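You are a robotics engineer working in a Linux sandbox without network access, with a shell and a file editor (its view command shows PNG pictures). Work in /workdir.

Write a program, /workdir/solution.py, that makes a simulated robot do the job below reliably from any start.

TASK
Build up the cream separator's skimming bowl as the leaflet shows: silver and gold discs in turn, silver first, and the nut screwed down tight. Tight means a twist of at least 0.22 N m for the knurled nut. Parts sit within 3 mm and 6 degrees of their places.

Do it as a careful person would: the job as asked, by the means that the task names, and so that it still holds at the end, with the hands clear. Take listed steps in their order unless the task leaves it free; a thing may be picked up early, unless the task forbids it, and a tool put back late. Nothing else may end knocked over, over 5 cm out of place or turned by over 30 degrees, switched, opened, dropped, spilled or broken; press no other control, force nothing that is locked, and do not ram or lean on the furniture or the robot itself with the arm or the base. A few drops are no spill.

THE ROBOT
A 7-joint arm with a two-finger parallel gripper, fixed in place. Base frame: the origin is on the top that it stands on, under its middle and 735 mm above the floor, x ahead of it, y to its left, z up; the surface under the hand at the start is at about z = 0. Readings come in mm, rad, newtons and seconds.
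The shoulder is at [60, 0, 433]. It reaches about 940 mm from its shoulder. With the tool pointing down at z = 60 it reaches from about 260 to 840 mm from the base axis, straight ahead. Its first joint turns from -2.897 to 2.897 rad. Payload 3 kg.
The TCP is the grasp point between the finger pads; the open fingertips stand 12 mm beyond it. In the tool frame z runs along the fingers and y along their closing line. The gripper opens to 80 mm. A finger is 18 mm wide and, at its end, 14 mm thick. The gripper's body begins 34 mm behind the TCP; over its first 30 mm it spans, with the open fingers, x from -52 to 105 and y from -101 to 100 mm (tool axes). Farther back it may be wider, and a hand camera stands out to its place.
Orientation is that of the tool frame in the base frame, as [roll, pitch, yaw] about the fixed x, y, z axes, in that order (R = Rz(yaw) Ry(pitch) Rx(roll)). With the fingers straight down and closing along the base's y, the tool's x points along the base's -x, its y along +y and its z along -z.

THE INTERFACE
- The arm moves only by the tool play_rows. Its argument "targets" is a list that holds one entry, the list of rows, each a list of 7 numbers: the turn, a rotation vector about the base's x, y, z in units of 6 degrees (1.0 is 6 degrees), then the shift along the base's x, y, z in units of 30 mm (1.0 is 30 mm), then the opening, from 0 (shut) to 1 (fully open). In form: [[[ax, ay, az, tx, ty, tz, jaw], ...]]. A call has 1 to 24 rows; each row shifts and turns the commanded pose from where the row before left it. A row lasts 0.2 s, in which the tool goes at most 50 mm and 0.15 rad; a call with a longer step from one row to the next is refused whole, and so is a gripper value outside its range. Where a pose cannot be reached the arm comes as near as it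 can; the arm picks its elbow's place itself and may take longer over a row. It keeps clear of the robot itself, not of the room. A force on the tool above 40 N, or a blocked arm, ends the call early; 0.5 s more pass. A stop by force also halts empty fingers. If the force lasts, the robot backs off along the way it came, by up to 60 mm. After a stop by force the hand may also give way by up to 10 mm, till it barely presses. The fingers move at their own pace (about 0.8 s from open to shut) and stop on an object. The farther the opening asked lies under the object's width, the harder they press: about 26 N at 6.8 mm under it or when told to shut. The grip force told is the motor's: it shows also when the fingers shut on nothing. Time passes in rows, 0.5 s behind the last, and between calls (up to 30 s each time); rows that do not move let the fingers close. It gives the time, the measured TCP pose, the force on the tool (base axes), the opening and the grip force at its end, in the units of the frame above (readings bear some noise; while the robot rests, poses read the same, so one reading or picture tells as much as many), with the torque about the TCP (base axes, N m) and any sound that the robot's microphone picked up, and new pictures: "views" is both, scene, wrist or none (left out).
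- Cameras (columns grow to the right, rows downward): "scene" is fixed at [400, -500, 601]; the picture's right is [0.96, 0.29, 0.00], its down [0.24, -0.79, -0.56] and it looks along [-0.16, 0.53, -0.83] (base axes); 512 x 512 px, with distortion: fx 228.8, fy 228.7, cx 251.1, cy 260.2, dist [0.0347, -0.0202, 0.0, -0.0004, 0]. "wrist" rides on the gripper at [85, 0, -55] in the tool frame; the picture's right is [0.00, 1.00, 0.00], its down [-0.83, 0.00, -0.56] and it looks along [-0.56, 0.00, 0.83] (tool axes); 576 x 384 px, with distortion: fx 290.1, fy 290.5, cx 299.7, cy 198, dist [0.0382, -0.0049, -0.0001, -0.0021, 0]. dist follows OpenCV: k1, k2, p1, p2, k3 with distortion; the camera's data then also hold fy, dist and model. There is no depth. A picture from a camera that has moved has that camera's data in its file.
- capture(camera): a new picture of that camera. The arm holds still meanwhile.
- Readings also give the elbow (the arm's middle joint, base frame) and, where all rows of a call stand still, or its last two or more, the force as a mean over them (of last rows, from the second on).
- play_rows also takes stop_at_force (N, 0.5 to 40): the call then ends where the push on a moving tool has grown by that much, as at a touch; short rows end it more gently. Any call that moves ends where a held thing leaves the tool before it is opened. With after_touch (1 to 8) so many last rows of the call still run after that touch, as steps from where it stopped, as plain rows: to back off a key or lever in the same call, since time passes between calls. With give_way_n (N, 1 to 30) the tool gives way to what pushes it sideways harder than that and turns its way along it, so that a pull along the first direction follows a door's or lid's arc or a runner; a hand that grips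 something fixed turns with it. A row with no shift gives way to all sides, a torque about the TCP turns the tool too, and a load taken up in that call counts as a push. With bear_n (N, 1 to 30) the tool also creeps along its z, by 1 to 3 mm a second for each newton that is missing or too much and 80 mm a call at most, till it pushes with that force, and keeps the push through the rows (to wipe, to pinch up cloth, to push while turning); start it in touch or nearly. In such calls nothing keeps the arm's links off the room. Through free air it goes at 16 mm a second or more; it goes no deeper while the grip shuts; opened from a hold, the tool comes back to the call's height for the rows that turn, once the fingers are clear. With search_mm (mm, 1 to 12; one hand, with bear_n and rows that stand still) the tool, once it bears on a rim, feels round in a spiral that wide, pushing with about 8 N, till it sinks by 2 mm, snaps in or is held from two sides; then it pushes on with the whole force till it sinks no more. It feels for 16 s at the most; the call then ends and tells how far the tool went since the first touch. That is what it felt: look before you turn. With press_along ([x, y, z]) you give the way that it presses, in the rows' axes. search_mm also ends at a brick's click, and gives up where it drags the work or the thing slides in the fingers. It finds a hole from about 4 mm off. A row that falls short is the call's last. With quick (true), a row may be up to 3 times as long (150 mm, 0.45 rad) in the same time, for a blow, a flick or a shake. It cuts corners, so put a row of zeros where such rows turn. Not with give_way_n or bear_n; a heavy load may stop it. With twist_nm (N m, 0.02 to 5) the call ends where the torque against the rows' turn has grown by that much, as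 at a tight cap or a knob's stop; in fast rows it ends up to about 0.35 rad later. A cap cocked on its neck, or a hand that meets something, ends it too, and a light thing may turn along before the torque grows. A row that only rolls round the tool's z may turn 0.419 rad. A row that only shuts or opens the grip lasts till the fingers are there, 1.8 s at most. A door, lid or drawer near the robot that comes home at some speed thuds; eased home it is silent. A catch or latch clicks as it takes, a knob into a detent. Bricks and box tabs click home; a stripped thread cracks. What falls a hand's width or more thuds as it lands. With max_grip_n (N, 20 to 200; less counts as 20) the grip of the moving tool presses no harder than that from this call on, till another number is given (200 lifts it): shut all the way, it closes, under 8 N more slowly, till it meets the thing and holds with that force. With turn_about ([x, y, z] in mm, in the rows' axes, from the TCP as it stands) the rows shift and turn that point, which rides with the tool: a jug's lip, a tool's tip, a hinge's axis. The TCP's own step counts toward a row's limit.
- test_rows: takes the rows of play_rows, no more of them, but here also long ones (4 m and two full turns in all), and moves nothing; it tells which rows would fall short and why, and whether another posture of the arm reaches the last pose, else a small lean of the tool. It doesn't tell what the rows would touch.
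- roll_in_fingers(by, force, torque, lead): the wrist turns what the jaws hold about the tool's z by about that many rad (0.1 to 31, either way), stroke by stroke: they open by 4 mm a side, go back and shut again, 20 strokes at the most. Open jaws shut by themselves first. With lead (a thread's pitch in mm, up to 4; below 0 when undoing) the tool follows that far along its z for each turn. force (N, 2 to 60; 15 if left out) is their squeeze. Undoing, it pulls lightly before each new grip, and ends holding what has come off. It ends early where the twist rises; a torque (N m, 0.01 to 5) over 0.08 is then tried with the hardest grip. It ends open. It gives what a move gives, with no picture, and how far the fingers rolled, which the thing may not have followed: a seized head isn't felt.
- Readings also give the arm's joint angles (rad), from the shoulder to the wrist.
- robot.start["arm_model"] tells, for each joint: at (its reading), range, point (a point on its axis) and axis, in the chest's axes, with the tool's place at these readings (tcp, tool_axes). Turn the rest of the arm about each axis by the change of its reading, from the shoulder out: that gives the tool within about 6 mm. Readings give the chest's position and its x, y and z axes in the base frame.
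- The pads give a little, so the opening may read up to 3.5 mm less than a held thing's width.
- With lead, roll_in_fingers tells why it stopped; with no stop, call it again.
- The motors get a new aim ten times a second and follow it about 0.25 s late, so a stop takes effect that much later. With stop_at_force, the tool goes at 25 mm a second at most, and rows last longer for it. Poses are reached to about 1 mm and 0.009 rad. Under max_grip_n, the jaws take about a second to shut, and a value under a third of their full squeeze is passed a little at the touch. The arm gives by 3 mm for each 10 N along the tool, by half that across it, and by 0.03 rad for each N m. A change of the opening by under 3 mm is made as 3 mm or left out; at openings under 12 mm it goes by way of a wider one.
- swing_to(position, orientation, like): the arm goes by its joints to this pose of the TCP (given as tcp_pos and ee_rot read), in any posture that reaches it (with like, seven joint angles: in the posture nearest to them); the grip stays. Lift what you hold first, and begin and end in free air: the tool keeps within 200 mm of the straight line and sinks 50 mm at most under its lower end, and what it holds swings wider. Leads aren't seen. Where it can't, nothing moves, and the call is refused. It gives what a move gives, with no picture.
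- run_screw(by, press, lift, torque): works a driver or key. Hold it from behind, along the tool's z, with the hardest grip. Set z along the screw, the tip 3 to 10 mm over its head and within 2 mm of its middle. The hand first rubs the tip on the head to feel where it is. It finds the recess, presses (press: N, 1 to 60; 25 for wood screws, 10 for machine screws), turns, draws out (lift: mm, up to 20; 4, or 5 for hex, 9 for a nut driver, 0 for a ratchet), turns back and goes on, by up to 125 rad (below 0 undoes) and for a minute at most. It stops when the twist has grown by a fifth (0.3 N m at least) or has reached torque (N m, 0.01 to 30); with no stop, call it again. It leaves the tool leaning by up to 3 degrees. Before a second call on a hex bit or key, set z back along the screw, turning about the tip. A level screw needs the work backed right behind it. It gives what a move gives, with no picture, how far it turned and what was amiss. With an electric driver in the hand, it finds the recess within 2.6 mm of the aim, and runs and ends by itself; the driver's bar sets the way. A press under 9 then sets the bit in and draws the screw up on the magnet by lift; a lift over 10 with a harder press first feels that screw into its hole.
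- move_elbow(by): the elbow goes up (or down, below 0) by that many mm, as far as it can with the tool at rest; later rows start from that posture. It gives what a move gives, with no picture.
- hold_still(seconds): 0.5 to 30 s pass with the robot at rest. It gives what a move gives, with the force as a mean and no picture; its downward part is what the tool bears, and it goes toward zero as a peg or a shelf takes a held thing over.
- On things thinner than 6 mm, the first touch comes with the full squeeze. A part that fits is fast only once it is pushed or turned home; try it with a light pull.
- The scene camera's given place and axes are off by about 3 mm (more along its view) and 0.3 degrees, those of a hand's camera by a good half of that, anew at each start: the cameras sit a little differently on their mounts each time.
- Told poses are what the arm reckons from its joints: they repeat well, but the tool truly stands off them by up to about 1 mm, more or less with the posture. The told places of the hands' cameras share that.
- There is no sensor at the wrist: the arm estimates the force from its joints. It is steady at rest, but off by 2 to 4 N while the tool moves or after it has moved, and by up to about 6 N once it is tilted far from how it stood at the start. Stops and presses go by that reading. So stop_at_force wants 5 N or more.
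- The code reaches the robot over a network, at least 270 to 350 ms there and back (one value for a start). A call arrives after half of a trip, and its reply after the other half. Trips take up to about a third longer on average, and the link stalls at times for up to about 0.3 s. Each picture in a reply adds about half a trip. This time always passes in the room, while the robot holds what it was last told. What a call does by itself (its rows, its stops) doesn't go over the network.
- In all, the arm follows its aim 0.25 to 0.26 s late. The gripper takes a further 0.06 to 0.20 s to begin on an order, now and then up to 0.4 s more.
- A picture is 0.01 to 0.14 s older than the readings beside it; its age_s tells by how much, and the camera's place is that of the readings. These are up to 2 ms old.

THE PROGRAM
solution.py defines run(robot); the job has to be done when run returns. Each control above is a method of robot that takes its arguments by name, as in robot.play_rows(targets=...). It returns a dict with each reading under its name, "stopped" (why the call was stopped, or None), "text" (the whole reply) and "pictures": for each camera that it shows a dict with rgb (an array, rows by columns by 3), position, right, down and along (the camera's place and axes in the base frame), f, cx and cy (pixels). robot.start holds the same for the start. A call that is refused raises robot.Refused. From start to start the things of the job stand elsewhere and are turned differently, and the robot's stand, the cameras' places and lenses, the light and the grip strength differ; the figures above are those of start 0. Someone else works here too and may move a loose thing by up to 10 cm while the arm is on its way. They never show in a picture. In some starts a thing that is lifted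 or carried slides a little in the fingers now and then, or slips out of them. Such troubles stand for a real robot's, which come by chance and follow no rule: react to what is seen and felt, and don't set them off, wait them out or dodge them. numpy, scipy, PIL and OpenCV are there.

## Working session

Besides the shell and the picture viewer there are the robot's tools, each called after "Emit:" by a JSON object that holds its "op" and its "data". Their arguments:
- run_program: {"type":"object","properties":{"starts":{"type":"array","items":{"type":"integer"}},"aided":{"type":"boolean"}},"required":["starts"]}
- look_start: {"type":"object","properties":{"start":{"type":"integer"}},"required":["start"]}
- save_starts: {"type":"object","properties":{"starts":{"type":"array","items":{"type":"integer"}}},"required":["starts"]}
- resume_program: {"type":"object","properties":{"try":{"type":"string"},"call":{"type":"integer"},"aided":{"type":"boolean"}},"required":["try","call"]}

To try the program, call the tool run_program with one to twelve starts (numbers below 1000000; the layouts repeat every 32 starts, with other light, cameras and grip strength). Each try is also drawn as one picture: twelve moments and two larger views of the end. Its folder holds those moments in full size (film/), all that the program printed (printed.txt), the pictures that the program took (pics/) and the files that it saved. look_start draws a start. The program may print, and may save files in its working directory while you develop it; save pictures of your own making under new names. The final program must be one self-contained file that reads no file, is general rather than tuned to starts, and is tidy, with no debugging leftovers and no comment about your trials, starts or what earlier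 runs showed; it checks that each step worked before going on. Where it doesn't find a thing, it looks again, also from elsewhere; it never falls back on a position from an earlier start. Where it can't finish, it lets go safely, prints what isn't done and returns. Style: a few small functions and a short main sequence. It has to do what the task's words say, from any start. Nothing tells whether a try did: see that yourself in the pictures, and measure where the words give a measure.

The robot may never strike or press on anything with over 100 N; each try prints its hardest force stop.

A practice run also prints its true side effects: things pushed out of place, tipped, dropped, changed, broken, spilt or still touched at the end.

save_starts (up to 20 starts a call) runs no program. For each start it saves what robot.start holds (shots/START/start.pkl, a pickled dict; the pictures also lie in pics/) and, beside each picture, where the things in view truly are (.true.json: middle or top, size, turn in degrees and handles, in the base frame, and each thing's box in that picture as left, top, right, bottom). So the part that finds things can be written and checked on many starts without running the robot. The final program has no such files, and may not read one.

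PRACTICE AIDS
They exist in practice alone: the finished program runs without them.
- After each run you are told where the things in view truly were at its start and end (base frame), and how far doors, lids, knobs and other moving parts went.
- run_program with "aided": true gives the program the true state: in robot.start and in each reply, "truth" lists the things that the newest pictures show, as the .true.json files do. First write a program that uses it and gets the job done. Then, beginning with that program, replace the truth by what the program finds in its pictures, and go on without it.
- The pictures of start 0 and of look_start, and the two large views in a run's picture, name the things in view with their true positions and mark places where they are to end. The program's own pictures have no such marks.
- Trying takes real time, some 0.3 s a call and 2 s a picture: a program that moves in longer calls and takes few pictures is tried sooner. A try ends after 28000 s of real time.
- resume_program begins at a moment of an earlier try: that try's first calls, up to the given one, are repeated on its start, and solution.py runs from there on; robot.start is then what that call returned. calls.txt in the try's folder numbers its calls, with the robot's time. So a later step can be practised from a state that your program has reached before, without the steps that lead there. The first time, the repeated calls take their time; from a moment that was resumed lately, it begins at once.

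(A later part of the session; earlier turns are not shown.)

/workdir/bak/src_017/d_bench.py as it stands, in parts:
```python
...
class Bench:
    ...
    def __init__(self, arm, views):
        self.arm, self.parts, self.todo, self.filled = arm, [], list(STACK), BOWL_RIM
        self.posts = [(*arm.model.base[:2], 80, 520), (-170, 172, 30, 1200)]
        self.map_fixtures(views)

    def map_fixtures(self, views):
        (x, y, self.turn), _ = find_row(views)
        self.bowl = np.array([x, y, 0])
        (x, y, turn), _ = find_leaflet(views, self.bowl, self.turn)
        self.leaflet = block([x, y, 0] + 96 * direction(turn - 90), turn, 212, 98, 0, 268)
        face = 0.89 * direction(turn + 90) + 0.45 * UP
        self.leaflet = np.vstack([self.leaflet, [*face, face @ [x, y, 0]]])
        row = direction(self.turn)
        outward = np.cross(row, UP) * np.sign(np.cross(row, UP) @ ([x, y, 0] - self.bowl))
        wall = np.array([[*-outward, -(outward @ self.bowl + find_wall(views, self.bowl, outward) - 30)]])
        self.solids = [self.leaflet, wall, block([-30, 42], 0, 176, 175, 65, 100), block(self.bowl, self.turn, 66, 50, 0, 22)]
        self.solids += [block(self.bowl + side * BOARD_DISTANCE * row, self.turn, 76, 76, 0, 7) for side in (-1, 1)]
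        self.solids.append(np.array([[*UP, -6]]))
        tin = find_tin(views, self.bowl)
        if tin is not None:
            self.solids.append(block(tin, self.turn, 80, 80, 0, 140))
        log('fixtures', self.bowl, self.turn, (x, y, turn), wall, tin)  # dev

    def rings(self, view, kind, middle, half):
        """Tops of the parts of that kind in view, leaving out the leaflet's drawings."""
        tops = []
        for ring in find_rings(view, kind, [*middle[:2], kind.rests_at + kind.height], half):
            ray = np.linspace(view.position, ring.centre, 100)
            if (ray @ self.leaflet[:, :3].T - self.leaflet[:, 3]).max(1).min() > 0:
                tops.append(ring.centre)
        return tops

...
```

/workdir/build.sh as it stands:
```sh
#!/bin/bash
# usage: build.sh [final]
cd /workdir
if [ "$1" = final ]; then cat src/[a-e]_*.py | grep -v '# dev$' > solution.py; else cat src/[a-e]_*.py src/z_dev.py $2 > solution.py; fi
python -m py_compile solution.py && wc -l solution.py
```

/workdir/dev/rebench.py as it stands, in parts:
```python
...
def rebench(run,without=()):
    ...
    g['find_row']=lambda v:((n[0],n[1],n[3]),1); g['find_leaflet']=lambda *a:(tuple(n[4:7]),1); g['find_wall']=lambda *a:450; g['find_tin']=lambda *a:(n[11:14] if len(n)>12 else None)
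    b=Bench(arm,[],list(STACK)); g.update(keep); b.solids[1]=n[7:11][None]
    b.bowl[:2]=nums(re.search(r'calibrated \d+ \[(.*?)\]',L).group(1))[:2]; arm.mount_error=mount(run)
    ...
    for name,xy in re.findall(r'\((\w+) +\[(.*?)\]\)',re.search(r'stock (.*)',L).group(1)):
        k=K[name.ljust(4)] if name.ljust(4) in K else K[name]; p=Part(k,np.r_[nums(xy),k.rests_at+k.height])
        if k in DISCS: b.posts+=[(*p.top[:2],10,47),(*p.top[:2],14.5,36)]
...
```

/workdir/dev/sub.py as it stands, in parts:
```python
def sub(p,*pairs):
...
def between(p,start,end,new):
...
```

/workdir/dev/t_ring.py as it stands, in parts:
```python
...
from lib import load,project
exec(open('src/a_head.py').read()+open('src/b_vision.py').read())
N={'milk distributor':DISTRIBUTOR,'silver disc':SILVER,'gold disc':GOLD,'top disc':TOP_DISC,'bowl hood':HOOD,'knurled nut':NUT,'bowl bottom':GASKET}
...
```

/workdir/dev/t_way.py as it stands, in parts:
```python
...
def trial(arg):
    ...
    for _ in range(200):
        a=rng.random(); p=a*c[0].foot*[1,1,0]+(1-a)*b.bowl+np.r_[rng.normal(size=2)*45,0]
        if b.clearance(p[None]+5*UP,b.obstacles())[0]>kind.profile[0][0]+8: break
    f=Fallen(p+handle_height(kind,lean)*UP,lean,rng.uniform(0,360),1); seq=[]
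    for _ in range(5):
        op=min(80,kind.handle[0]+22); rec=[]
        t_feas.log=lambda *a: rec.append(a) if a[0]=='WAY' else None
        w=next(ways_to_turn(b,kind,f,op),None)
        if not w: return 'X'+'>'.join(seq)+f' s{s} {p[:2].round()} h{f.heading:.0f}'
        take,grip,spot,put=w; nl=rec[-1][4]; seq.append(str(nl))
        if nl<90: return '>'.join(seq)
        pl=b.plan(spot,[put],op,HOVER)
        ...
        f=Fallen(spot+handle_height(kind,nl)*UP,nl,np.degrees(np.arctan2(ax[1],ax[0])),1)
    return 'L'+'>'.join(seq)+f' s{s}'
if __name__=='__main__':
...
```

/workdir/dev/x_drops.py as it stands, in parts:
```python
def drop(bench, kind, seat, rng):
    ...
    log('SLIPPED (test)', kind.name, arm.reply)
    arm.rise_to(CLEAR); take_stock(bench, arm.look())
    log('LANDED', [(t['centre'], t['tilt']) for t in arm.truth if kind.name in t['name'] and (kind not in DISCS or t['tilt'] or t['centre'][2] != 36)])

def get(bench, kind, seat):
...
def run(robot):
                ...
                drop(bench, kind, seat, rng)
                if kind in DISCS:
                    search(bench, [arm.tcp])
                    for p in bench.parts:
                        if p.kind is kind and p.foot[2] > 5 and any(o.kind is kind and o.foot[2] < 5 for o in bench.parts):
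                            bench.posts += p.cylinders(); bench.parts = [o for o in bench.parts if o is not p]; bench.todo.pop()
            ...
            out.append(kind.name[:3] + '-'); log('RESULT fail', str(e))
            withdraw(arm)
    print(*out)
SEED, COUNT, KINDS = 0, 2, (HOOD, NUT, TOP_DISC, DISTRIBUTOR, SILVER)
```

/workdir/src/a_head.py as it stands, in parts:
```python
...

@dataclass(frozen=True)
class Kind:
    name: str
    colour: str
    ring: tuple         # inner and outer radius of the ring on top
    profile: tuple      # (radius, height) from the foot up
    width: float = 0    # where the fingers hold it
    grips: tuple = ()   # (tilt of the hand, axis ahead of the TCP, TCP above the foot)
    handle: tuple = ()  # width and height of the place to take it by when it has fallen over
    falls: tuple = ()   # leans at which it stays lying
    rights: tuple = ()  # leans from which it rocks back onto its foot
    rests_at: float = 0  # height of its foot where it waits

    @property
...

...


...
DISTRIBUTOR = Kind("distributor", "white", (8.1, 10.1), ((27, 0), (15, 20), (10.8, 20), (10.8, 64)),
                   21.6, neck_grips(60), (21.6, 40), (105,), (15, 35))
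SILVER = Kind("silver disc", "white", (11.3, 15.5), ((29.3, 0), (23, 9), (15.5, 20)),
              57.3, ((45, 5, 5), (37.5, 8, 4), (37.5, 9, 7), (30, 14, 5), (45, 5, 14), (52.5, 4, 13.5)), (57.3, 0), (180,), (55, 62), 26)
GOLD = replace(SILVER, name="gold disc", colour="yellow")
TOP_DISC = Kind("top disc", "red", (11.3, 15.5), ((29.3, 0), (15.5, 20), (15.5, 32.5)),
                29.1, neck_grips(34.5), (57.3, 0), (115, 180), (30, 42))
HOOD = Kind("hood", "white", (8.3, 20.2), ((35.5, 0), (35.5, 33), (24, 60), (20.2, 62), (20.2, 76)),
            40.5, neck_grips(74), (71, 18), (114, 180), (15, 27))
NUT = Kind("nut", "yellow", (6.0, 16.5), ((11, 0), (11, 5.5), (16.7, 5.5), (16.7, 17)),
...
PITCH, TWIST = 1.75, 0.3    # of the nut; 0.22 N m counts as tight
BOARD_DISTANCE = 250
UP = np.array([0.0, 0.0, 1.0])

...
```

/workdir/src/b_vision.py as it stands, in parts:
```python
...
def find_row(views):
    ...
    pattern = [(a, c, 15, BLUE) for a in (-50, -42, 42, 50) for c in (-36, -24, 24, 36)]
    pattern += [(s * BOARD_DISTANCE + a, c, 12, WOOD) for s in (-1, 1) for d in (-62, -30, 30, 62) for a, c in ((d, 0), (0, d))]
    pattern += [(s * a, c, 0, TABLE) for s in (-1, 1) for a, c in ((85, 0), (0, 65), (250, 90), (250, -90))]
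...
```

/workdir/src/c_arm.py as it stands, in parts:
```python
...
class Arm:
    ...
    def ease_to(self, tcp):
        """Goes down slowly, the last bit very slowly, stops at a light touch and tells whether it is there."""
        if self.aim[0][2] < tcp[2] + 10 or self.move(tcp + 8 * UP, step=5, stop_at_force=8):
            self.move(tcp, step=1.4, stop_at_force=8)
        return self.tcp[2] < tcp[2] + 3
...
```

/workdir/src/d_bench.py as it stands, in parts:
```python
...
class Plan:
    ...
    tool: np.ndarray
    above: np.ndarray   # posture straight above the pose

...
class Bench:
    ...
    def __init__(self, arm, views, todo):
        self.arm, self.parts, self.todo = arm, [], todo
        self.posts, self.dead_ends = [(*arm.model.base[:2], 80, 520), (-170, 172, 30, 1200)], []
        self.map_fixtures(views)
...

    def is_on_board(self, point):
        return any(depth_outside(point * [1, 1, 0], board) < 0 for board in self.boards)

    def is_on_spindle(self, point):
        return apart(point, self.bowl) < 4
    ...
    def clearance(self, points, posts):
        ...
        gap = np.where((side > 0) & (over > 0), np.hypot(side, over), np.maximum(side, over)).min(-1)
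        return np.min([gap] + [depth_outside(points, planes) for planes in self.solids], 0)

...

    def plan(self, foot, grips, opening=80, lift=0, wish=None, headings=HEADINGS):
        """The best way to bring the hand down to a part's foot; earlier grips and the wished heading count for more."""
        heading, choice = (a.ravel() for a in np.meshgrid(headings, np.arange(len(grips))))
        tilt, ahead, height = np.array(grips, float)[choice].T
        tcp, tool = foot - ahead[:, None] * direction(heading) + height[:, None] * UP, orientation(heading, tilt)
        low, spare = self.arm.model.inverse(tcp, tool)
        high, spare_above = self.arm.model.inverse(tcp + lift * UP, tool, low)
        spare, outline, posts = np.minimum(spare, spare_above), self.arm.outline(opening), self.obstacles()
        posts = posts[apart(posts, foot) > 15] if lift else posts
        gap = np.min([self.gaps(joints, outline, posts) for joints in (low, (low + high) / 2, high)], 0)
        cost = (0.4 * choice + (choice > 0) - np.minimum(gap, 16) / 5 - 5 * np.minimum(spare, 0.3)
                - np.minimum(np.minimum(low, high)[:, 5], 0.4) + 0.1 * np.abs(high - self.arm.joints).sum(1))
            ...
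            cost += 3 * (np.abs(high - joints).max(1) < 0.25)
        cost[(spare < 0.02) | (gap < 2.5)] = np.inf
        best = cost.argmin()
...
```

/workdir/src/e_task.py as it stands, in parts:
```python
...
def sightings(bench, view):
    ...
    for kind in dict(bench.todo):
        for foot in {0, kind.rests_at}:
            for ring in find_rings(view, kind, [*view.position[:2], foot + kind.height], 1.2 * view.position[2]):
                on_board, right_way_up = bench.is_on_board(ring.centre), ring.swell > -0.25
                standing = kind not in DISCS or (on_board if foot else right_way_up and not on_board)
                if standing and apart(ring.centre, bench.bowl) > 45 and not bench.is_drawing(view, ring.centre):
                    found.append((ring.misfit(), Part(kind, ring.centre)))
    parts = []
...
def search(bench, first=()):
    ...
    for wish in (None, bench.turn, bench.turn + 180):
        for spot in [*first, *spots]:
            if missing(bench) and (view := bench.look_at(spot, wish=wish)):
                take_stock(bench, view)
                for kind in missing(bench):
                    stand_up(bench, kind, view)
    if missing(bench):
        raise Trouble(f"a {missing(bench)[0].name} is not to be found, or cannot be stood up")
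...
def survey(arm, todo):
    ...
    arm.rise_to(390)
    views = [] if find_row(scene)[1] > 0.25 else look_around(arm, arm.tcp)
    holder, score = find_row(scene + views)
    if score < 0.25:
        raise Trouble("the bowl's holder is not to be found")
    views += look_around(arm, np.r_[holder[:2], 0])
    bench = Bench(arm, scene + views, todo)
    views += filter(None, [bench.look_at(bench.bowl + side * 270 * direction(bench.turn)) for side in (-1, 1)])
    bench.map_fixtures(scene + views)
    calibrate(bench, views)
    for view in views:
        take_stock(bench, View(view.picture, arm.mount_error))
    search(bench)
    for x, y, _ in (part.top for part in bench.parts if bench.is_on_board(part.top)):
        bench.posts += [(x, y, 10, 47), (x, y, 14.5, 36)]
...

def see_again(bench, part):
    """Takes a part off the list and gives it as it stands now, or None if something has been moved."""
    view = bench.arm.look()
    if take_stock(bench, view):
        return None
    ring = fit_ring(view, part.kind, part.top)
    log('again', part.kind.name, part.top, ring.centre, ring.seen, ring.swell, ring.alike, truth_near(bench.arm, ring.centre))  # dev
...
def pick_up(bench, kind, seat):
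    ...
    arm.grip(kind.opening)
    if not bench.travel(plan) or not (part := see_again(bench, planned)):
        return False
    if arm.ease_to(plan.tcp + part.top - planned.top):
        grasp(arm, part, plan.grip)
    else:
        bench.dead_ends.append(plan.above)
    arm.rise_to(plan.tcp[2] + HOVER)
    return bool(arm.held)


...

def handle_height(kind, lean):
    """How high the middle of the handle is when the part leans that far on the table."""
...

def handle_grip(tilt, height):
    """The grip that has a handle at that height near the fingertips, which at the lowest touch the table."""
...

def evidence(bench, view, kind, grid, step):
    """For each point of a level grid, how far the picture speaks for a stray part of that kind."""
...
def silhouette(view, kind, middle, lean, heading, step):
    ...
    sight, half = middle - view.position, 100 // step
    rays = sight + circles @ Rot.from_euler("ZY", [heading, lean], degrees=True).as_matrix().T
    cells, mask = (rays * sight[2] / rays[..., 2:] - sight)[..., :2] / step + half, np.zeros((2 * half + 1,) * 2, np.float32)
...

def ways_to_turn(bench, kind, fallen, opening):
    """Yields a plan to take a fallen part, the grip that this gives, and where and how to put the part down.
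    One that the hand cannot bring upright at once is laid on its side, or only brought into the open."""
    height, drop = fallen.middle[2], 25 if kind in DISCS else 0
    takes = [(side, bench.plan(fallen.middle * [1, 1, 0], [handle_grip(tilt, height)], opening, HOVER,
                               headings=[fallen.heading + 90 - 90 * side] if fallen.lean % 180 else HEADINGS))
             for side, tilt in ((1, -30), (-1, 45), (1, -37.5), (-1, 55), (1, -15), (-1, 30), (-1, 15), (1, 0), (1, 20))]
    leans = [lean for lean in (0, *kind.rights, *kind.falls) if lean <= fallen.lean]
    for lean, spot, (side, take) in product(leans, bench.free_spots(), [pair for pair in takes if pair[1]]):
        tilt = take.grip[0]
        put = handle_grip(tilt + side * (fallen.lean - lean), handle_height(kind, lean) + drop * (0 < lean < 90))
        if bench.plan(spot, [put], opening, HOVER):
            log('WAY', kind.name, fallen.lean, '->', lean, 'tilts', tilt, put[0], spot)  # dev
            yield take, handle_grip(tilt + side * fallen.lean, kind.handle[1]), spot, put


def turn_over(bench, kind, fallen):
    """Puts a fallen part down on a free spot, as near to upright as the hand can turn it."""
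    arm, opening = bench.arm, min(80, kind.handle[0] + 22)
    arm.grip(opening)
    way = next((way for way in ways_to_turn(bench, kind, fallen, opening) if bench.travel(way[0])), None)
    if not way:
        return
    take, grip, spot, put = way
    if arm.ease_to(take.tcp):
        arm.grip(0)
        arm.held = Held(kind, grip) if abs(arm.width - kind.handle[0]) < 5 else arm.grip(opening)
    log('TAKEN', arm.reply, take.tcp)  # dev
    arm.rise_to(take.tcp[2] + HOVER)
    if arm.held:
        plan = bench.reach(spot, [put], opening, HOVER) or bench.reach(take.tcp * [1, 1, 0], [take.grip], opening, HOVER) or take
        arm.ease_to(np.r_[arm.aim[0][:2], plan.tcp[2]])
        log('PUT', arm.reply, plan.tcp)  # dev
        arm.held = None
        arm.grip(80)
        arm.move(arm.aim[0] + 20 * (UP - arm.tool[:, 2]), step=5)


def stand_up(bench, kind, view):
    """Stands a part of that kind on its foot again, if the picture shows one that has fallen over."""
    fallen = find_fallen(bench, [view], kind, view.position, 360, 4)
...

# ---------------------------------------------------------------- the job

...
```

```bash
cd /workdir && python - <<'EOF'
exec(open('dev/sub.py').read())
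sub('a_head.py',("(71, 18), (114, 180)","(71, 18), (90, 114, 180)"),("BOARD_DISTANCE = 250\n","BOARD_DISTANCE, BOARD_TOP = 250, 12\n"))
sub('b_vision.py',("c, 12, WOOD)","c, BOARD_TOP, WOOD)"))
sub('c_arm.py',('''        if self.aim[0][2] < tcp[2] + 10 or self.move(tcp + 8 * UP, step=5, stop_at_force=8):
''','''        way = self.aim[0] - tcp
        if way[2] < 10 or self.move(tcp + way * 8 / way[2], step=5, stop_at_force=8):
'''))
between('d_bench.py','        self.posts, self.dead_ends =','    def is_on_spindle','''        self.posts = [(*arm.model.base[:2], 80, 520), (-170, 172, 30, 1200)]
        self.dead_ends, self.misses = [], []    # postures that did not work, places where a pick failed
        self.map_fixtures(views)

    def map_fixtures(self, views):
        (x, y, self.turn), _ = find_row(views)
        self.bowl, row = np.array([x, y, 0]), direction(self.turn)
        outward = np.cross(row, UP) * np.sign(np.cross(row, UP) @ (self.map_leaflet(views) - self.bowl))
        wall = np.array([[*-outward, -(outward @ self.bowl + find_wall(views, self.bowl, outward) - 30)]])
        self.boards = [block(self.bowl + side * BOARD_DISTANCE * row, self.turn, 76, 76, -1, 7) for side in (-1, 1)]
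        robot_plate, holder = block([-30, 42], 0, 176, 175, 65, 100), block(self.bowl, self.turn, 66, 50, 0, 22)
        self.solids = [wall, robot_plate, holder, *self.boards]
        tin = find_tin(views, self.bowl)
        if tin is not None:
            self.solids.append(block(tin, self.turn, 80, 80, 0, 140))
        log('fixtures', self.bowl, self.turn, self.leaflet_pose, wall, tin)  # dev

    def map_leaflet(self, views):
        """Notes the room that the leaflet takes up, and gives the middle of its lower edge."""
        (x, y, turn), _ = find_leaflet(views, self.bowl, self.turn)
        self.leaflet_pose = x, y, turn; log('leaflet', x, y, turn)  # dev
        edge, face = np.array([x, y, 0]), 0.89 * direction(turn + 90) + 0.45 * UP
        self.leaflet = np.vstack([block(edge + 96 * direction(turn - 90), turn, 212, 98, 0, 268), [*face, face @ edge]])
        return edge

    def is_on_board(self, point):
        return any(depth_outside(point * [1, 1, 0], board) < 0 for board in self.boards)

''')
sub('d_bench.py',("for planes in self.solids], 0)","for planes in (self.leaflet, *self.solids)], 0)"),
('''wish=None, headings=HEADINGS):
        """The best way to bring the hand down to a part's foot; earlier grips and the wished heading count for more."""
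        heading, choice = (a.ravel() for a in np.meshgrid(headings, np.arange(len(grips))))
        tilt, ahead, height = np.array(grips, float)[choice].T
        tcp, tool = foot - ahead[:, None] * direction(heading) + height[:, None] * UP, orientation(heading, tilt)
        low, spare = self.arm.model.inverse(tcp, tool)
        high, spare_above = self.arm.model.inverse(tcp + lift * UP, tool, low)
''','''wish=None, axes=np.eye(3)):
        """The best way to bring the hand down to a part with that foot and those axes.
        Earlier grips, the wished heading and level fingers count for more."""
        heading, choice = (a.ravel() for a in np.meshgrid(HEADINGS, np.arange(len(grips))))
        tilt, ahead, height = np.array(grips, float)[choice].T
        tcp = foot + (height[:, None] * UP - ahead[:, None] * direction(heading)) @ axes.T
        tool = axes @ orientation(heading, tilt)
        slant = tool[:, 2, 1]
        low, spare = self.arm.model.inverse(tcp, tool)
        high, spare_above = self.arm.model.inverse(tcp + lift * (UP - slant[:, None] * tool[:, :, 1]), tool, low)
'''),
("cost = (0.4 * choice + (choice > 0) - np","cost = (0.4 * choice + (choice > 0) + 6 * np.abs(slant) - np"),
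("cost[(spare < 0.02) | (gap < 2.5)]","cost[(spare < 0.02) | (gap < 2.5) | (np.abs(slant) > 0.65)]"),
("above: np.ndarray   # posture straight above the pose","above: np.ndarray   # posture from which the hand goes straight down to the pose"))
sub('e_task.py',
('''        for foot in {0, kind.rests_at}:
''','''        for foot in (0, PEG_TOP if kind in DISCS else BOARD_TOP):
'''),
('''                on_board, right_way_up = bench.is_on_board(ring.centre), ring.swell > -0.25
                standing = kind not in DISCS or (on_board if foot else right_way_up and not on_board)
                if standing and apart(ring.centre, bench.bowl) > 45 and not bench.is_drawing(view, ring.centre):
''','''                upside_down = kind in DISCS and not foot and ring.swell < -0.25
                if bench.may_stand(ring.centre, foot) and not upside_down and not bench.is_drawing(view, ring.centre):
'''),
('''        for spot in [*first, *spots]:
            if missing(bench) and (view := bench.look_at(spot, wish=wish)):
                take_stock(bench, view)
                for kind in missing(bench):
                    stand_up(bench, kind, view)
''','''        views = []
        for spot in [*first, *spots]:
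            if missing(bench) and (view := bench.look_at(spot, wish=wish)):
                views.append(view)
                take_stock(bench, view)
                for kind in missing(bench):
                    stand_up(bench, kind, view)
        if views and missing(bench):
            bench.misses.clear()
            bench.map_leaflet(views)
'''),
('''    if not bench.travel(plan) or not (part := see_again(bench, planned)):
        return False
    if arm.ease_to(plan.tcp + part.top - planned.top):
        grasp(arm, part, plan.grip)
    else:
        bench.dead_ends.append(plan.above)
    arm.rise_to(plan.tcp[2] + HOVER)
    return bool(arm.held)
''','''    if not bench.travel(plan) or take_stock(bench, view := arm.look()):
        return False
    part = see_closely(bench, view, planned)
    if part and arm.ease_to(plan.tcp + part.top - planned.top):
        grasp(arm, part, plan.grip)
    if not arm.held:
        bench.dead_ends.append(plan.above)
        bench.misses.append(planned.top)
    arm.rise_to(plan.tcp[2] + HOVER)
    return bool(arm.held)
'''),
('''def see_again(bench, part):
    """Takes a part off the list and gives it as it stands now, or None if something has been moved."""
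    view = bench.arm.look()
    if take_stock(bench, view):
        return None
''','''def see_closely(bench, view, part):
    """Takes a part off the list and gives it as a near picture shows it, if that shows it standing there."""
'''),
)
sub('a_head.py',("    rests_at: float = 0  # height of its foot where it waits\n",""),("(55, 62), 26)","(55, 62))"),("BOARD_DISTANCE, BOARD_TOP = 250, 12\n","BOARD_DISTANCE, BOARD_TOP, PEG_SEAT = 250, 12, 26\n"))
sub('e_task.py',("PEG_TOP","PEG_SEAT"),("(part.top for part in bench.parts if bench.is_on_board(part.top))","(part.top for part in bench.parts if part.kind in DISCS and part.foot[2] > 5)"))
sub('d_bench.py',('''    def is_on_board(self, point):
        return any(depth_outside(point * [1, 1, 0], board) < 0 for board in self.boards)
''','''    def may_stand(self, point, foot):
        """Whether a part seen there may be taken for standing with its foot at that height."""
        on_board = any(depth_outside(point * [1, 1, 0], board) < 0 for board in self.boards)
        misses = sum(apart(point, place) < 8 for place in self.misses)
        return on_board == (foot > 0) and apart(point, self.bowl) > 45 and misses < 2
'''))
between('e_task.py','@dataclass\nclass Fallen','def handle_height','''@dataclass
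class Fallen:
    middle: np.ndarray  # of its handle
    lean: float
    heading: float      # the way in which its top points
    fit: float = 1      # 1 where the pictures agree entirely


def leaning(heading, lean):
    return Rot.from_euler("ZY", [heading, lean], degrees=True).as_matrix()


''')
between('e_task.py','def handle_grip','def evidence','''def handle_grip(tilt, height, upright=False):
    """The grip that has a handle at that height near the fingertips, which may touch the table under an upright part."""
    sin, cos = np.sin(np.radians(tilt)), np.cos(np.radians(tilt))
    return tilt, 8 * sin, max(height + 8 * cos, 12 * cos + 9 * abs(sin) - 1 if upright else -np.inf)


''')
sub('e_task.py',('''Rot.from_euler("ZY", [heading, lean], degrees=True).as_matrix().T''','leaning(heading, lean).T'))
between('e_task.py','def ways_to_turn','# ---------------------------------------------------------------- the job','''def ways_to_turn(bench, kind, fallen, opening):
    """Yields a plan to take a fallen part, and where and in which pose to put it down, the most upright first.
    One that the hand cannot bring upright at once is laid on its side, or only brought into the open."""
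    axes, takes = leaning(fallen.heading, fallen.lean), []
    for side, tilt in ((1, -30), (-1, 45), (1, -37.5), (-1, 55), (1, -15), (-1, 30), (-1, 15), (1, 0), (1, 20)):
        grip = handle_grip(tilt + side * fallen.lean, kind.handle[1], not fallen.lean)
        if take := bench.plan(fallen.middle - kind.handle[1] * axes[:, 2], [grip], opening, HOVER, axes=axes):
            takes.append((take, side))
    takes.sort(key=lambda pair: pair[0].cost)
    leans = [lean for lean in (0, *kind.rights, *kind.falls) if lean <= fallen.lean]
    for lean, spot, (take, side) in product(leans, bench.free_spots(), takes):
        drop = 25 if kind in DISCS and lean in kind.rights else 0
        put = handle_grip(take.grip[0] - side * lean, handle_height(kind, lean) + drop, not lean)
        if abs(put[0] - 25) < 65 and bench.plan(spot, [put], opening, HOVER):
            log('WAY', kind.name, fallen.lean, '->', lean, 'tilts', take.grip[0] - side * fallen.lean, put[0], 'slant', take.tool[2, 1], spot)  # dev
            yield take, spot, put


def turn_over(bench, kind, fallen):
    """Tries to put a fallen part on a free spot, as near to upright as the hand can turn it. False if it is out of reach."""
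    arm, opening = bench.arm, min(80, kind.handle[0] + 18)
    arm.grip(opening)
    take, spot, put = next((way for way in ways_to_turn(bench, kind, fallen, opening) if bench.travel(way[0])), [None] * 3)
    if not take:
        return False
    above = arm.aim[0]
    if arm.ease_to(take.tcp):
        arm.grip(0)
    log('TAKEN', arm.reply, take.tcp)  # dev
    if abs(arm.width - kind.handle[0]) > 5:
        bench.dead_ends.append(take.above)
        arm.grip(opening)
        return arm.move(above, step=15)
    arm.held = Held(kind, take.grip)
    arm.move(above, step=15)
    if not (plan := bench.reach(spot, [put], opening, HOVER) or bench.travel(take) and take):
        raise Trouble(f"the fallen {kind.name} cannot be put down")
    arm.ease_to(plan.tcp)
    log('PUT', arm.reply, plan.tcp)  # dev
    arm.held = None
    arm.grip(opening)
    return arm.move(arm.aim[0] + 20 * (UP - arm.tool[:, 2]), step=5)


def stand_up(bench, kind, view):
    """Stands a part of that kind on its foot again, if the picture shows one that has fallen over."""
    fallen = find_fallen(bench, [view], kind, view.position, 360, 4)
    log('CANDIDATE', kind.name, fallen.middle, fallen.lean, fallen.heading, fallen.fit)  # dev
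    place = fallen.middle
    for _ in range(5 if fallen.fit > 0.25 else 0):
        wishes = azimuth(bench.arm, place) + np.array([70, 180, 290])
        views = [view for wish in wishes if (view := bench.look_at(place, LOOK_CLOSE + LOOK_DOWN, wish))]
        for view in views:
            take_stock(bench, view)
        if not views or kind not in missing(bench):
            return
        fallen = find_fallen(bench, views, kind, find_fallen(bench, views, kind, place, 140, 3).middle, 90, 1)
        log('FALLEN', kind.name, fallen.middle, fallen.lean, fallen.heading, fallen.fit, truth_near(bench.arm, fallen.middle))  # dev
        with suppress(Slipped):
            if fallen.fit < 0.3 or not turn_over(bench, kind, fallen):
                return
        place = bench.arm.tcp
        bench.arm.rise_to(CLEAR)


''')
import re
for f in ('dev/t_feas.py','dev/rebench.py'):
    s=open(f).read().replace('k.rests_at','26*(k in DISCS)').replace('b.solids[1]=','b.solids[0]='); open(f,'w').write(s)
s=open('dev/t_way.py').read()
s=s.replace("take,grip,spot,put=w","take,spot,put=w").replace("if nl<90: return","if nl<90 and nl in kind.rights+(0,): return")
s=s.replace("p=a*c[0].foot*[1,1,0]+(1-a)*b.bowl+np.r_[rng.normal(size=2)*45,0]","p=a*c[0].foot*[1,1,0]+(1-a)*b.bowl+np.r_[rng.normal(size=2)*70,0]")
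s=s.replace("if b.clearance(p[None]+5*UP,b.obstacles())[0]>kind.profile[0][0]+8: break","if kind.profile[0][0]+2<b.clearance(p[None]+5*UP,b.obstacles())[0]<kind.profile[0][0]+20: break")
s=s.replace("op=min(80,kind.handle[0]+22)","op=min(80,kind.handle[0]+18)").replace("+f' s{s} {p[:2].round()} h{f.heading:.0f}'","").replace("+f' s{s}'","")
open('dev/t_way.py','w').write(s)
EOF
./build.sh dev dev/x_drops.py; cd dev; OMP_NUM_THREADS=1 python t_way.py
```

```text
1122 solution.py
distributor 105 {'0': 6, '15': 8, '35': 2} 8
silver disc 180 {'55': 8, '180>55': 6, '62': 2} 11
top disc 115 {'30': 8, '42': 6, '115>30': 2} 13
top disc 180 {'L115>115>115>115>115': 1, '115>30': 15} 21
hood 90 {'0': 11, '15': 4, '27': 1} 9
hood 114 {'15': 9, '27': 7} 12
hood 180 {'90>0': 16} 19
nut 90 {'X': 7, '90>0': 2, '25': 2, '10': 3, '90>10': 2} 14
nut 180 {'90>10': 11, '180>90>10': 2, 'X': 1, '90>0': 1, '180>90>0': 1} 28
```

```bash
cd /workdir && python - <<'EOF'
s=open('dev/x_drops.py').read()
s=s.replace("if kind in DISCS:\n                    search","if kind in DISCS and len(bench.todo) > 1:\n                    search").replace("any(o.kind is kind and o.foot[2] < 5 for o in bench.parts):","len(bench.todo) > 1 and any(o.kind is kind and o.foot[2] < 5 for o in bench.parts):")
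s=s.replace("            withdraw(arm)\n","            withdraw(arm); break\n").replace("SEED, COUNT, KINDS = 0, 2, (HOOD, NUT, TOP_DISC, DISTRIBUTOR, SILVER)","SEED, COUNT, KINDS = 0, 2, (HOOD, NUT, TOP_DISC, DISTRIBUTOR)")
s=s.replace("    arm.rise_to(CLEAR); take_stock(bench, arm.look())\n    log('LANDED', [(t['centre'], t['tilt']) for t in arm.truth","    arm.rise_to(CLEAR); take_stock(bench, arm.look())\n    log('LANDED', [(t['centre'], t['tilt']) for t in robot_truth(arm)")
s+='''
def robot_truth(arm): return arm.robot.capture(camera='scene').get('truth') or arm.truth
'''
open('dev/x_drops.py','w').write(s)
EOF
./build.sh dev dev/x_drops.py
```

```text
1124 solution.py
```

Emit:
{"op": "run_program", "data": {"starts": [5,15,25,31,3,9], "aided": true}}

```text
start 5: the program ran to its end; ended at 201 s after 74 calls; force stops 0; side effects: none; picture: runs/032_start5/film.png
truly, at the start (base frame, mm): milk distributor middle [456.0, 149.0, 32.0], turned -116.0 degrees; silver disc middle [643.0, 240.0, 36.0], turned -135.0 degrees; silver disc middle [707.0, 177.0, 36.0], turned -135.0 degrees; silver disc middle [580.0, 177.0, 36.0], turned -135.0 degrees; silver disc middle [643.0, 113.0, 36.0], turned -135.0 degrees; gold disc middle [290.0, -113.0, 36.0], turned -135.0 degrees; gold disc middle [354.0, -177.0, 36.0], turned -135.0 degrees; gold disc middle [226.0, -177.0, 36.0], turned -135.0 degrees; gold disc middle [290.0, -240.0, 36.0], turned -135.0 degrees; top disc middle [285.0, 65.0, 16.0], turned -55.0 degrees; bowl hood middle [623.0, -18.0, 38.0], turned 111.0 degrees; knurled nut middle [126.0, -188.0, 9.0], turned -96.0 degrees; bowl bottom middle [467.0, 0.0, 66.0], turned -135.0 degrees; skimming bowl leaflet middle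 [696.0, -213.0, 133.0], turned -137.0 degrees
truly, at the end (base frame, mm): milk distributor middle [456.0, 149.0, 32.0], turned -116.0 degrees; silver disc middle [643.0, 240.0, 36.0], turned -135.0 degrees; silver disc middle [707.0, 177.0, 36.0], turned -135.0 degrees; silver disc middle [580.0, 177.0, 36.0], turned -135.0 degrees; silver disc middle [643.0, 113.0, 36.0], turned -135.0 degrees; gold disc middle [290.0, -113.0, 36.0], turned -135.0 degrees; gold disc middle [352.0, -177.0, 36.0], turned -132.0 degrees; gold disc middle [226.0, -177.0, 36.0], turned -135.0 degrees; gold disc middle [290.0, -240.0, 36.0], turned -135.0 degrees; top disc middle [285.0, 65.0, 16.0], turned -55.0 degrees; bowl hood middle [459.0, -149.0, 34.0], turned -4.0 degrees; knurled nut middle [126.0, -188.0, 9.0], turned -96.0 degrees; bowl bottom middle [467.0, 0.0, 66.0], turned -135.0 degrees; skimming bowl leaflet middle [696.0, -213.0, 133.0], turned -137.0 degrees
hoo+ hoo-

start 15: the program ran to its end; ended at 511 s after 242 calls; force stops 0; side effects: none; picture: runs/032_start15/film.png
truly, at the start (base frame, mm): milk distributor middle [462.0, 9.0, 32.0], turned -46.0 degrees; silver disc middle [276.0, 42.0, 36.0], turned 45.0 degrees; silver disc middle [212.0, 106.0, 36.0], turned 45.0 degrees; silver disc middle [339.0, 106.0, 36.0], turned 45.0 degrees; silver disc middle [276.0, 170.0, 36.0], turned 45.0 degrees; gold disc middle [629.0, 396.0, 36.0], turned 45.0 degrees; gold disc middle [566.0, 459.0, 36.0], turned 45.0 degrees; gold disc middle [693.0, 459.0, 36.0], turned 45.0 degrees; gold disc middle [629.0, 523.0, 36.0], turned 45.0 degrees; top disc middle [555.0, 138.0, 16.0], turned -95.0 degrees; bowl hood middle [184.0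, 230.0, 38.0], turned -60.0 degrees; knurled nut middle [597.0, 297.0, 9.0], turned -98.0 degrees; skimming bowl leaflet middle [354.0, 564.0, 133.0], turned 34.0 degrees; bowl bottom middle [453.0, 283.0, 66.0], turned 45.0 degrees
truly, at the end (base frame, mm): milk distributor middle [252.0, 283.0, 32.0], turned 32.0 degrees; silver disc middle [276.0, 42.0, 36.0], turned 45.0 degrees; silver disc middle [212.0, 106.0, 36.0], turned 45.0 degrees; silver disc middle [339.0, 106.0, 36.0], turned 45.0 degrees; silver disc middle [276.0, 170.0, 36.0], turned 45.0 degrees; gold disc middle [629.0, 396.0, 36.0], turned 45.0 degrees; gold disc middle [562.0, 450.0, 39.0], turned -4.0 degrees; gold disc middle [693.0, 459.0, 36.0], turned 45.0 degrees; gold disc middle [629.0, 523.0, 36.0], turned 45.0 degrees; top disc middle [324.0, 337.0, 16.0], turned -79.0 degrees; bowl hood middle [435.0, 422.0, 38.0], turned -72.0 degrees; knurled nut middle [469.0, 143.0, 9.0], turned -93.0 degrees; bowl bottom middle [453.0, 283.0, 66.0], turned 45.0 degrees; skimming bowl leaflet middle [354.0, 564.0, 133.0], turned 34.0 degrees
hoo+ hoo+ nut+ nut+ top+ top+ dis+ dis+

start 25: the program ran to its end; ended at 825 s after 338 calls; force stops 0; side effects: none; picture: runs/032_start25/film.png
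truly, at the start (base frame, mm): milk distributor middle [187.0, 680.0, 32.0], turned -145.0 degrees; silver disc middle [285.0, 775.0, 36.0], turned -90.0 degrees; silver disc middle [375.0, 775.0, 36.0], turned -90.0 degrees; silver disc middle [285.0, 685.0, 36.0], turned -90.0 degrees; silver disc middle [375.0, 685.0, 36.0], turned -90.0 degrees; gold disc middle [285.0, 275.0, 36.0], turned -90.0 degrees; gold disc middle [375.0, 275.0, 36.0], turned -90.0 degrees; gold disc middle [285.0, 185.0, 36.0], turned -90.0 degrees; gold disc middle [375.0, 185.0, 36.0], turned -90.0 degrees; top disc middle [174.0, 463.0, 16.0], turned -161.0 degrees; bowl hood middle [479.0, 515.0, 38.0], turned 32.0 degrees; knurled nut middle [491.0, 393.0, 9.0], turned -134.0 degrees; bowl bottom middle [330.0, 480.0, 66.0], turned -90.0 degrees
truly, at the end (base frame, mm): milk distributor middle [478.0, 565.0, 32.0], turned -53.0 degrees; silver disc middle [285.0, 775.0, 36.0], turned -90.0 degrees; silver disc middle [375.0, 775.0, 36.0], turned -90.0 degrees; silver disc middle [285.0, 685.0, 36.0], turned -90.0 degrees; silver disc middle [375.0, 685.0, 36.0], turned -90.0 degrees; gold disc middle [285.0, 275.0, 36.0], turned -90.0 degrees; gold disc middle [375.0, 275.0, 36.0], turned -90.0 degrees; gold disc middle [285.0, 185.0, 36.0], turned -90.0 degrees; gold disc middle [375.0, 185.0, 36.0], turned -90.0 degrees; top disc middle [472.0, 339.0, 16.0], turned -4.0 degrees; bowl hood middle [171.0, 358.0, 38.0], turned 26.0 degrees; knurled nut middle [158.0, 580.0, 9.0], turned 80.0 degrees; skimming bowl leaflet middle [658.0, 514.0, 133.0], turned -93.0 degrees; bowl bottom middle [330.0, 480.0, 66.0], turned -90.0 degrees
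hoo+ hoo+ nut+ nut+ top+ top+ dis+ dis+

start 31: the program ran to its end; ended at 978 s after 299 calls; force stops 0; side effects: porch sep hood was dropped, not set down; porch sep nut was dropped, not set down; picture: runs/032_start31/film.png
truly, at the start (base frame, mm): milk distributor middle [415.0, 132.0, 32.0], turned 44.0 degrees; silver disc middle [785.0, 382.0, 36.0], turned -135.0 degrees; silver disc middle [849.0, 318.0, 36.0], turned -135.0 degrees; silver disc middle [721.0, 318.0, 36.0], turned -135.0 degrees; silver disc middle [785.0, 255.0, 36.0], turned -135.0 degrees; gold disc middle [431.0, 28.0, 36.0], turned -135.0 degrees; gold disc middle [495.0, -35.0, 36.0], turned -135.0 degrees; gold disc middle [368.0, -35.0, 36.0], turned -135.0 degrees; gold disc middle [431.0, -99.0, 36.0], turned -135.0 degrees; top disc middle [421.0, 231.0, 16.0], turned -43.0 degrees; bowl hood middle [709.0, 72.0, 38.0], turned 0.0 degrees; knurled nut middle [341.0, 102.0, 9.0], turned -152.0 degrees; bowl bottom middle [608.0, 141.0, 66.0], turned -135.0 degrees; skimming bowl leaflet middle [847.0, -46.0, 133.0], turned -138.0 degrees
truly, at the end (base frame, mm): milk distributor middle [415.0, 132.0, 32.0], turned 44.0 degrees; silver disc middle [785.0, 382.0, 36.0], turned -135.0 degrees; silver disc middle [849.0, 318.0, 36.0], turned -135.0 degrees; silver disc middle [721.0, 318.0, 36.0], turned -135.0 degrees; silver disc middle [785.0, 255.0, 36.0], turned -135.0 degrees; gold disc middle [431.0, 28.0, 36.0], turned -135.0 degrees; gold disc middle [495.0, -35.0, 36.0], turned -135.0 degrees; gold disc middle [368.0, -35.0, 36.0], turned -135.0 degrees; gold disc middle [431.0, -99.0, 36.0], turned -135.0 degrees; top disc middle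 [421.0, 231.0, 16.0], turned -43.0 degrees; bowl hood middle [737.0, 88.0, 38.0], turned 93.0 degrees; knurled nut middle [477.0, 51.0, 16.0], turned 54.0 degrees; washing soda tin middle [424.0, -523.0, 65.0], turned -135.0 degrees
hoo+ hoo+ nut-

start 3: the program ran to its end; ended at 1125 s after 443 calls; force stops 0; side effects: porch sep core is still touched; picture: runs/032_start3/film.png
truly, at the start (base frame, mm): milk distributor middle [294.0, 653.0, 32.0], turned 2.0 degrees; silver disc middle [285.0, 525.0, 36.0], turned -90.0 degrees; silver disc middle [375.0, 525.0, 36.0], turned -90.0 degrees; silver disc middle [285.0, 435.0, 36.0], turned -90.0 degrees; silver disc middle [375.0, 435.0, 36.0], turned -90.0 degrees; gold disc middle [285.0, 25.0, 36.0], turned -90.0 degrees; gold disc middle [375.0, 25.0, 36.0], turned -90.0 degrees; gold disc middle [285.0, -65.0, 36.0], turned -90.0 degrees; gold disc middle [375.0, -65.0, 36.0], turned -90.0 degrees; top disc middle [107.0, 322.0, 16.0], turned -44.0 degrees; bowl hood middle [511.0, 458.0, 38.0], turned -169.0 degrees; knurled nut middle [488.0, 41.0, 9.0], turned -68.0 degrees; bowl bottom middle [330.0, 230.0, 66.0], turned -90.0 degrees; skimming bowl leaflet middle [641.0, 162.0, 133.0], turned -91.0 degrees
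truly, at the end (base frame, mm): milk distributor middle [448.0, 282.0, 127.0], turned 83.0 degrees; silver disc middle [285.0, 525.0, 36.0], turned -90.0 degrees; silver disc middle [375.0, 525.0, 36.0], turned -90.0 degrees; silver disc middle [285.0, 435.0, 36.0], turned -90.0 degrees; silver disc middle [375.0, 435.0, 36.0], turned -90.0 degrees; gold disc middle [294.0, 32.0, 39.0], turned -9.0 degrees; gold disc middle [375.0, 25.0, 36.0], turned -90.0 degrees; gold disc middle [285.0, -65.0, 36.0], turned -90.0 degrees; gold disc middle [375.0, -65.0, 36.0], turned -90.0 degrees; top disc middle [189.0, 371.0, 16.0], turned -48.0 degrees; bowl hood middle [466.0, 128.0, 38.0], turned 166.0 degrees; knurled nut middle [209.0, 300.0, 9.0], turned -18.0 degrees; bowl bottom middle [330.0, 230.0, 66.0], turned -90.0 degrees; skimming bowl leaflet middle [641.0, 162.0, 133.0], turned -91.0 degrees
hoo+ hoo+ nut+ nut+ top+ top+ dis+ dis+

start 9: the program ran to its end; ended at 563 s after 161 calls; force stops 0; side effects: none; picture: runs/032_start9/film.png
truly, at the start (base frame, mm): milk distributor middle [354.0, 61.0, 32.0], turned 166.0 degrees; silver disc middle [679.0, 276.0, 36.0], turned -135.0 degrees; silver disc middle [742.0, 212.0, 36.0], turned -135.0 degrees; silver disc middle [615.0, 212.0, 36.0], turned -135.0 degrees; silver disc middle [679.0, 149.0, 36.0], turned -135.0 degrees; gold disc middle [325.0, -78.0, 36.0], turned -135.0 degrees; gold disc middle [389.0, -141.0, 36.0], turned -135.0 degrees; gold disc middle [262.0, -141.0, 36.0], turned -135.0 degrees; gold disc middle [325.0, -205.0, 36.0], turned -135.0 degrees; top disc middle [422.0, 174.0, 16.0], turned -30.0 degrees; bowl hood middle [422.0, -49.0, 38.0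], turned -55.0 degrees; knurled nut middle [604.0, 114.0, 9.0], turned -47.0 degrees; bowl bottom middle [502.0, 35.0, 66.0], turned -135.0 degrees; skimming bowl leaflet middle [707.0, -61.0, 133.0], turned -142.0 degrees
truly, at the end (base frame, mm): milk distributor middle [354.0, 61.0, 32.0], turned 166.0 degrees; silver disc middle [679.0, 276.0, 36.0], turned -135.0 degrees; silver disc middle [742.0, 212.0, 36.0], turned -135.0 degrees; silver disc middle [615.0, 212.0, 36.0], turned -135.0 degrees; silver disc middle [679.0, 149.0, 36.0], turned -135.0 degrees; gold disc middle [325.0, -78.0, 36.0], turned -135.0 degrees; gold disc middle [389.0, -141.0, 36.0], turned -135.0 degrees; gold disc middle [262.0, -141.0, 36.0], turned -135.0 degrees; gold disc middle [325.0, -205.0, 36.0], turned -135.0 degrees; top disc middle [422.0, 174.0, 16.0], turned -30.0 degrees; bowl hood middle [605.0, -279.0, 34.0], turned 75.0 degrees; knurled nut middle [604.0, 114.0, 9.0], turned -47.0 degrees; washing soda tin middle [318.0, -629.0, 65.0], turned -135.0 degrees
hoo-
```

```bash
cd /workdir; python dev/dr.py 032 1
```

```text
== 032_start15 hoo+ hoo+ nut+ nut+ top+ top+ dis+ dis+
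  203 nut  (((540 422 11) 16)) c F0/0.7 >0 => ok 123 s
== 032_start25 hoo+ hoo+ nut+ nut+ top+ top+ dis+ dis+
  88 hood  (((534 619 34) 115)) c F114/0.6 >90 F90/0.8 >15 => ok 156 s
  247 hood  (((509 625 34) 113)) c F114/0.7 >27 => ok 128 s
  501 top  (((117 525 20) 116)) c F115/1.0 >30 => ok 101 s
  684 dist  (((137 672 18) 105)) c F105/0.5 >35 => ok 123 s
== 032_start3 hoo+ hoo+ nut+ nut+ top+ top+ dis+ dis+
  112 hood  (((495 528 36) 90)) c F90/0.8 >0 F90/0.8 >0 => ok 182 s
  358 nut  (((246 55 16) 148)) c F0/0.8 >0 F180/0.8 >90 slip! F180/0.8 >90 F180/0.8 >90 slip! F180/0.8 >180 c F180/0.8 >9 => ok 522 s
  1011 dist  (((281 332 18) 105)) F105/0.6 >35 => ok 93 s
== 032_start31 hoo+ hoo+ nut-
  92 hood  () c F180/0.1 c F180/0.4 >90 F114/0.7 >15 P! => ok 270 s
  428 nut  (((477 51 16) 90)) c F90/0.6 c F90/0.6 c F90/0.6 c F90/0.6 c F90/0.6 c F90/0.6 c F90/0.6 c F90/0.6 c F90/0.6  => fail a nut is not to b 550 s
== 032_start5 hoo+ hoo-
  97 hood  (((618 -119 35) 90)) c F90/0.7 >15 => ok 99 s
   slip! => fail 102 s
== 032_start9 hoo-
  85 hood  (((603 -281 34) 114)) c F114/0.6 c F90/0.1 F114/0.5 F114/0.5 c F114/0.5 c F114/0.5 c F114/0.5 c F114/0.5 c F90/0 => fail a hood is not to  478 s
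```

```bash
cd /workdir && grep "FALLEN\|WAY\|TAKEN\|PUT\|SLIPPED" runs/032_start31/log.txt | head -11 | cut -c1-175; echo; grep "FALLEN\|WAY\|TAKEN\|PUT\|SLIPPED" runs/032_start3/log.txt | sed -n '12,32p' | sed 's/F\[[^]]*\]//' | cut -c1-150; tail -5 runs/032_start3/log.txt | cut -c1-150; echo; grep "fixtures" runs/032_start9/log.txt | tail -1;  grep -A10 "FALLEN" runs/032_start9/log.txt | head -11 | cut -c1-150; cd dev; python look.py 032_start9:85:300:603:-281 032_start31:430:600:477:51
```

```text
92 SLIPPED (test) hood at [629.6, 140.7, 238.6] F[2.1, -1.5, -1.3] w56.0  
179 FALLEN hood [93.45 -461.7 58.0] 180 0 0.05 None
218 FALLEN hood [840.52 95.21 58.0] 180 0 0.44 None
232 WAY hood 180 -> 90 tilts -15 75 slant 0.00 [544.18 297.85 0.0]
245 TAKEN at [838.5, 95.7, 66.4] F[1.2, -1.8, 2.9] w70.8   [838.46 95.48 65.73]
258 PUT at [543.3, 305.2, 38.6] F[0.9, -1.4, 3.3] w70.8   [543.17 305.51 37.57]
282 FALLEN hood [553.9 276.4 42.04] 114 276 0.68 (bowl hood (554.00 260.00 34.00) 115 (-23.00 90.00))
282 WAY hood 114 -> 15 tilts -30 69 slant 0.00 [544.18 297.85 0.0]
307 TAKEN at [554.9, 272.7, 49.9] F[0.4, -0.2, 0.1] w70.0   [554.32 272.42 48.97]
322 PUT at [543.5, 290.4, 32.1] F[-0.6, -2.4, -1.2] w70.0 stopped in row 6: the force on the tool changed by as much as was asked  [543.2 290.45 29.44]
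365 SLIPPED (test) hood at [592.8, 214.9, 209.2] F[0.3, -0.3, -0.3] w55.7  ['heard: thud']

358 SLIPPED (test) nut at [420.0, 123.4, 130.9]  w47.4  
382 FALLEN nut [246.98 53.36 7.0] 0 0 0.77 (knurled nut (246.00 55.00 16.00) 148 (-3.00 36.00))
392 WAY nut 0 -> 0 tilts 15 15 slant 0.00 [465.59 265.62 0.0]
405 TAKEN at [245.1, 54.6, 15.7]  w34.4   [245.19 54.4 14.73]
420 PUT at [467.4, 266.7, 15.8]  w34.4   [467.38 266.66 14.73]
440 FALLEN nut [465.5 266.1 10.0] 180 0 0.84 (knurled nut (465.00 267.00 9.00) 180 (0.00 17.00))
440 WAY nut 180 -> 90 tilts -30 60 slant -0.00 [471.78 370.81 0.0]
462 TAKEN at [463.3, 262.9, 17.7]  w33.0   [463.5 262.64 16.93]
464 SLIPPED nut at [463.7, 262.7, 113.2]  w0.0 stopped in row 7: the held thing left the tool ['heard: thud']
485 FALLEN nut [470.7 259.7 10.0] 180 0 0.84 (knurled nut (470.00 260.00 9.00) 180 (0.00 17.00))
495 WAY nut 180 -> 90 tilts -30 60 slant -0.00 [471.78 370.81 0.0]
508 TAKEN at [469.1, 256.1, 17.4]  w31.8   [468.7 256.24 16.93]
520 PUT at [468.4, 255.6, 17.9]  w31.8   [468.7 256.24 16.93]
544 FALLEN nut [471.2 259.0 10.0] 180 0 0.84 (knurled nut (470.00 259.00 9.00) 180 (0.00 17.00))
544 WAY nut 180 -> 90 tilts -30 60 slant -0.00 [471.78 370.81 0.0]
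565 TAKEN at [469.4, 254.8, 17.9]  w31.8   [469.2 255.54 16.93]
568 SLIPPED nut at [469.5, 255.2, 113.1]  w0.0 stopped in row 7: the held thing left the tool ['heard: thud']
588 FALLEN nut [473.4 258.3 10.0] 180 0 0.84 None
599 WAY nut 180 -> 180 tilts 0 0 slant 0.00 [465.59 265.62 0.0]
608 TAKEN at [473.2, 258.7, 18.9]  w32.8   [473.4 258.3 18.0]
618 PUT at [466.3, 265.6, 19.3]  w32.8   [465.59 265.62 18.0]
1123 . at [448.6, 281.8, 156.1] F[-0.2, 1.1, -0.5] w21.6   [0.6 0.36 0.02 2.45 -0.02 0.33 -1.85]
1123 RESULT ok
1123 plan [137.18 281.15 0.0] (0 0 60) h 0.00 gap -6.00 spare 0.01 n 0
1123 plan [137.18 281.15 0.0] (0 0 60) h 0.00 gap -6.00 spare 0.01 n 0
1124 . at [448.8, 281.8, 156.0] F[-0.1, 1.3, -0.3] w21.6   [0.6 0.36 0.02 2.45 -0.02 0.33 -1.85]

24 fixtures [500.88 35.93 0.0] 46.61 (643.62 14.40 38.11) [[-0.73 0.69 -0.0 -769.27]] [300.88 -684.07 50.0]
149 FALLEN hood [610.82 -285.03 42.04] 114 20 0.58 (bowl hood (605.00 -279.00 34.00) 115 (-27.00 95.00))
163 . at [629.8, -231.5, 299.9] F[0.3, 2.4, -1.6] w79.5   [-0.3 0.34 0.0 2.0 -0.6 0.82 -1.32]
163 plan [595.37 -290.65 49.37] (84 7.96 18.84) h 0.00 gap -72.20 spare -1.00 n 0
163 plan [595.37 -290.65 49.37] (-69 -7.47 20.87) h 0.00 gap -93.82 spare -1.00 n 0
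163 plan [595.37 -290.65 49.37] (76.50 7.78 19.87) h 0.00 gap -80.79 spare 0.00 n 0
163 plan [595.37 -290.65 49.37] (-59 -6.86 22.12) h 0.00 gap -130.03 spare -1.00 n 0
163 plan [595.37 -290.65 49.37] (99 7.90 16.75) h 0.00 gap -70.63 spare -1.00 n 0
163 plan [595.37 -290.65 49.37] (-84 -7.96 18.84) h 0.00 gap -129.40 spare -1.00 n 0
163 plan [595.37 -290.65 49.37] (-99 -7.90 16.75) h 0.00 gap -121.14 spare -1.00 n 0
163 plan [595.37 -290.65 49.37] (114 7.31 14.75) h 0.00 gap -52.08 spare -1.00 n 0
163 plan [595.37 -290.65 49.37] (134 5.75 12.44) h 0.00 gap -64.37 spare 0.51 n 0
032_start9:85:300:603:-281 12
032_start31:430:600:477:51 16
```

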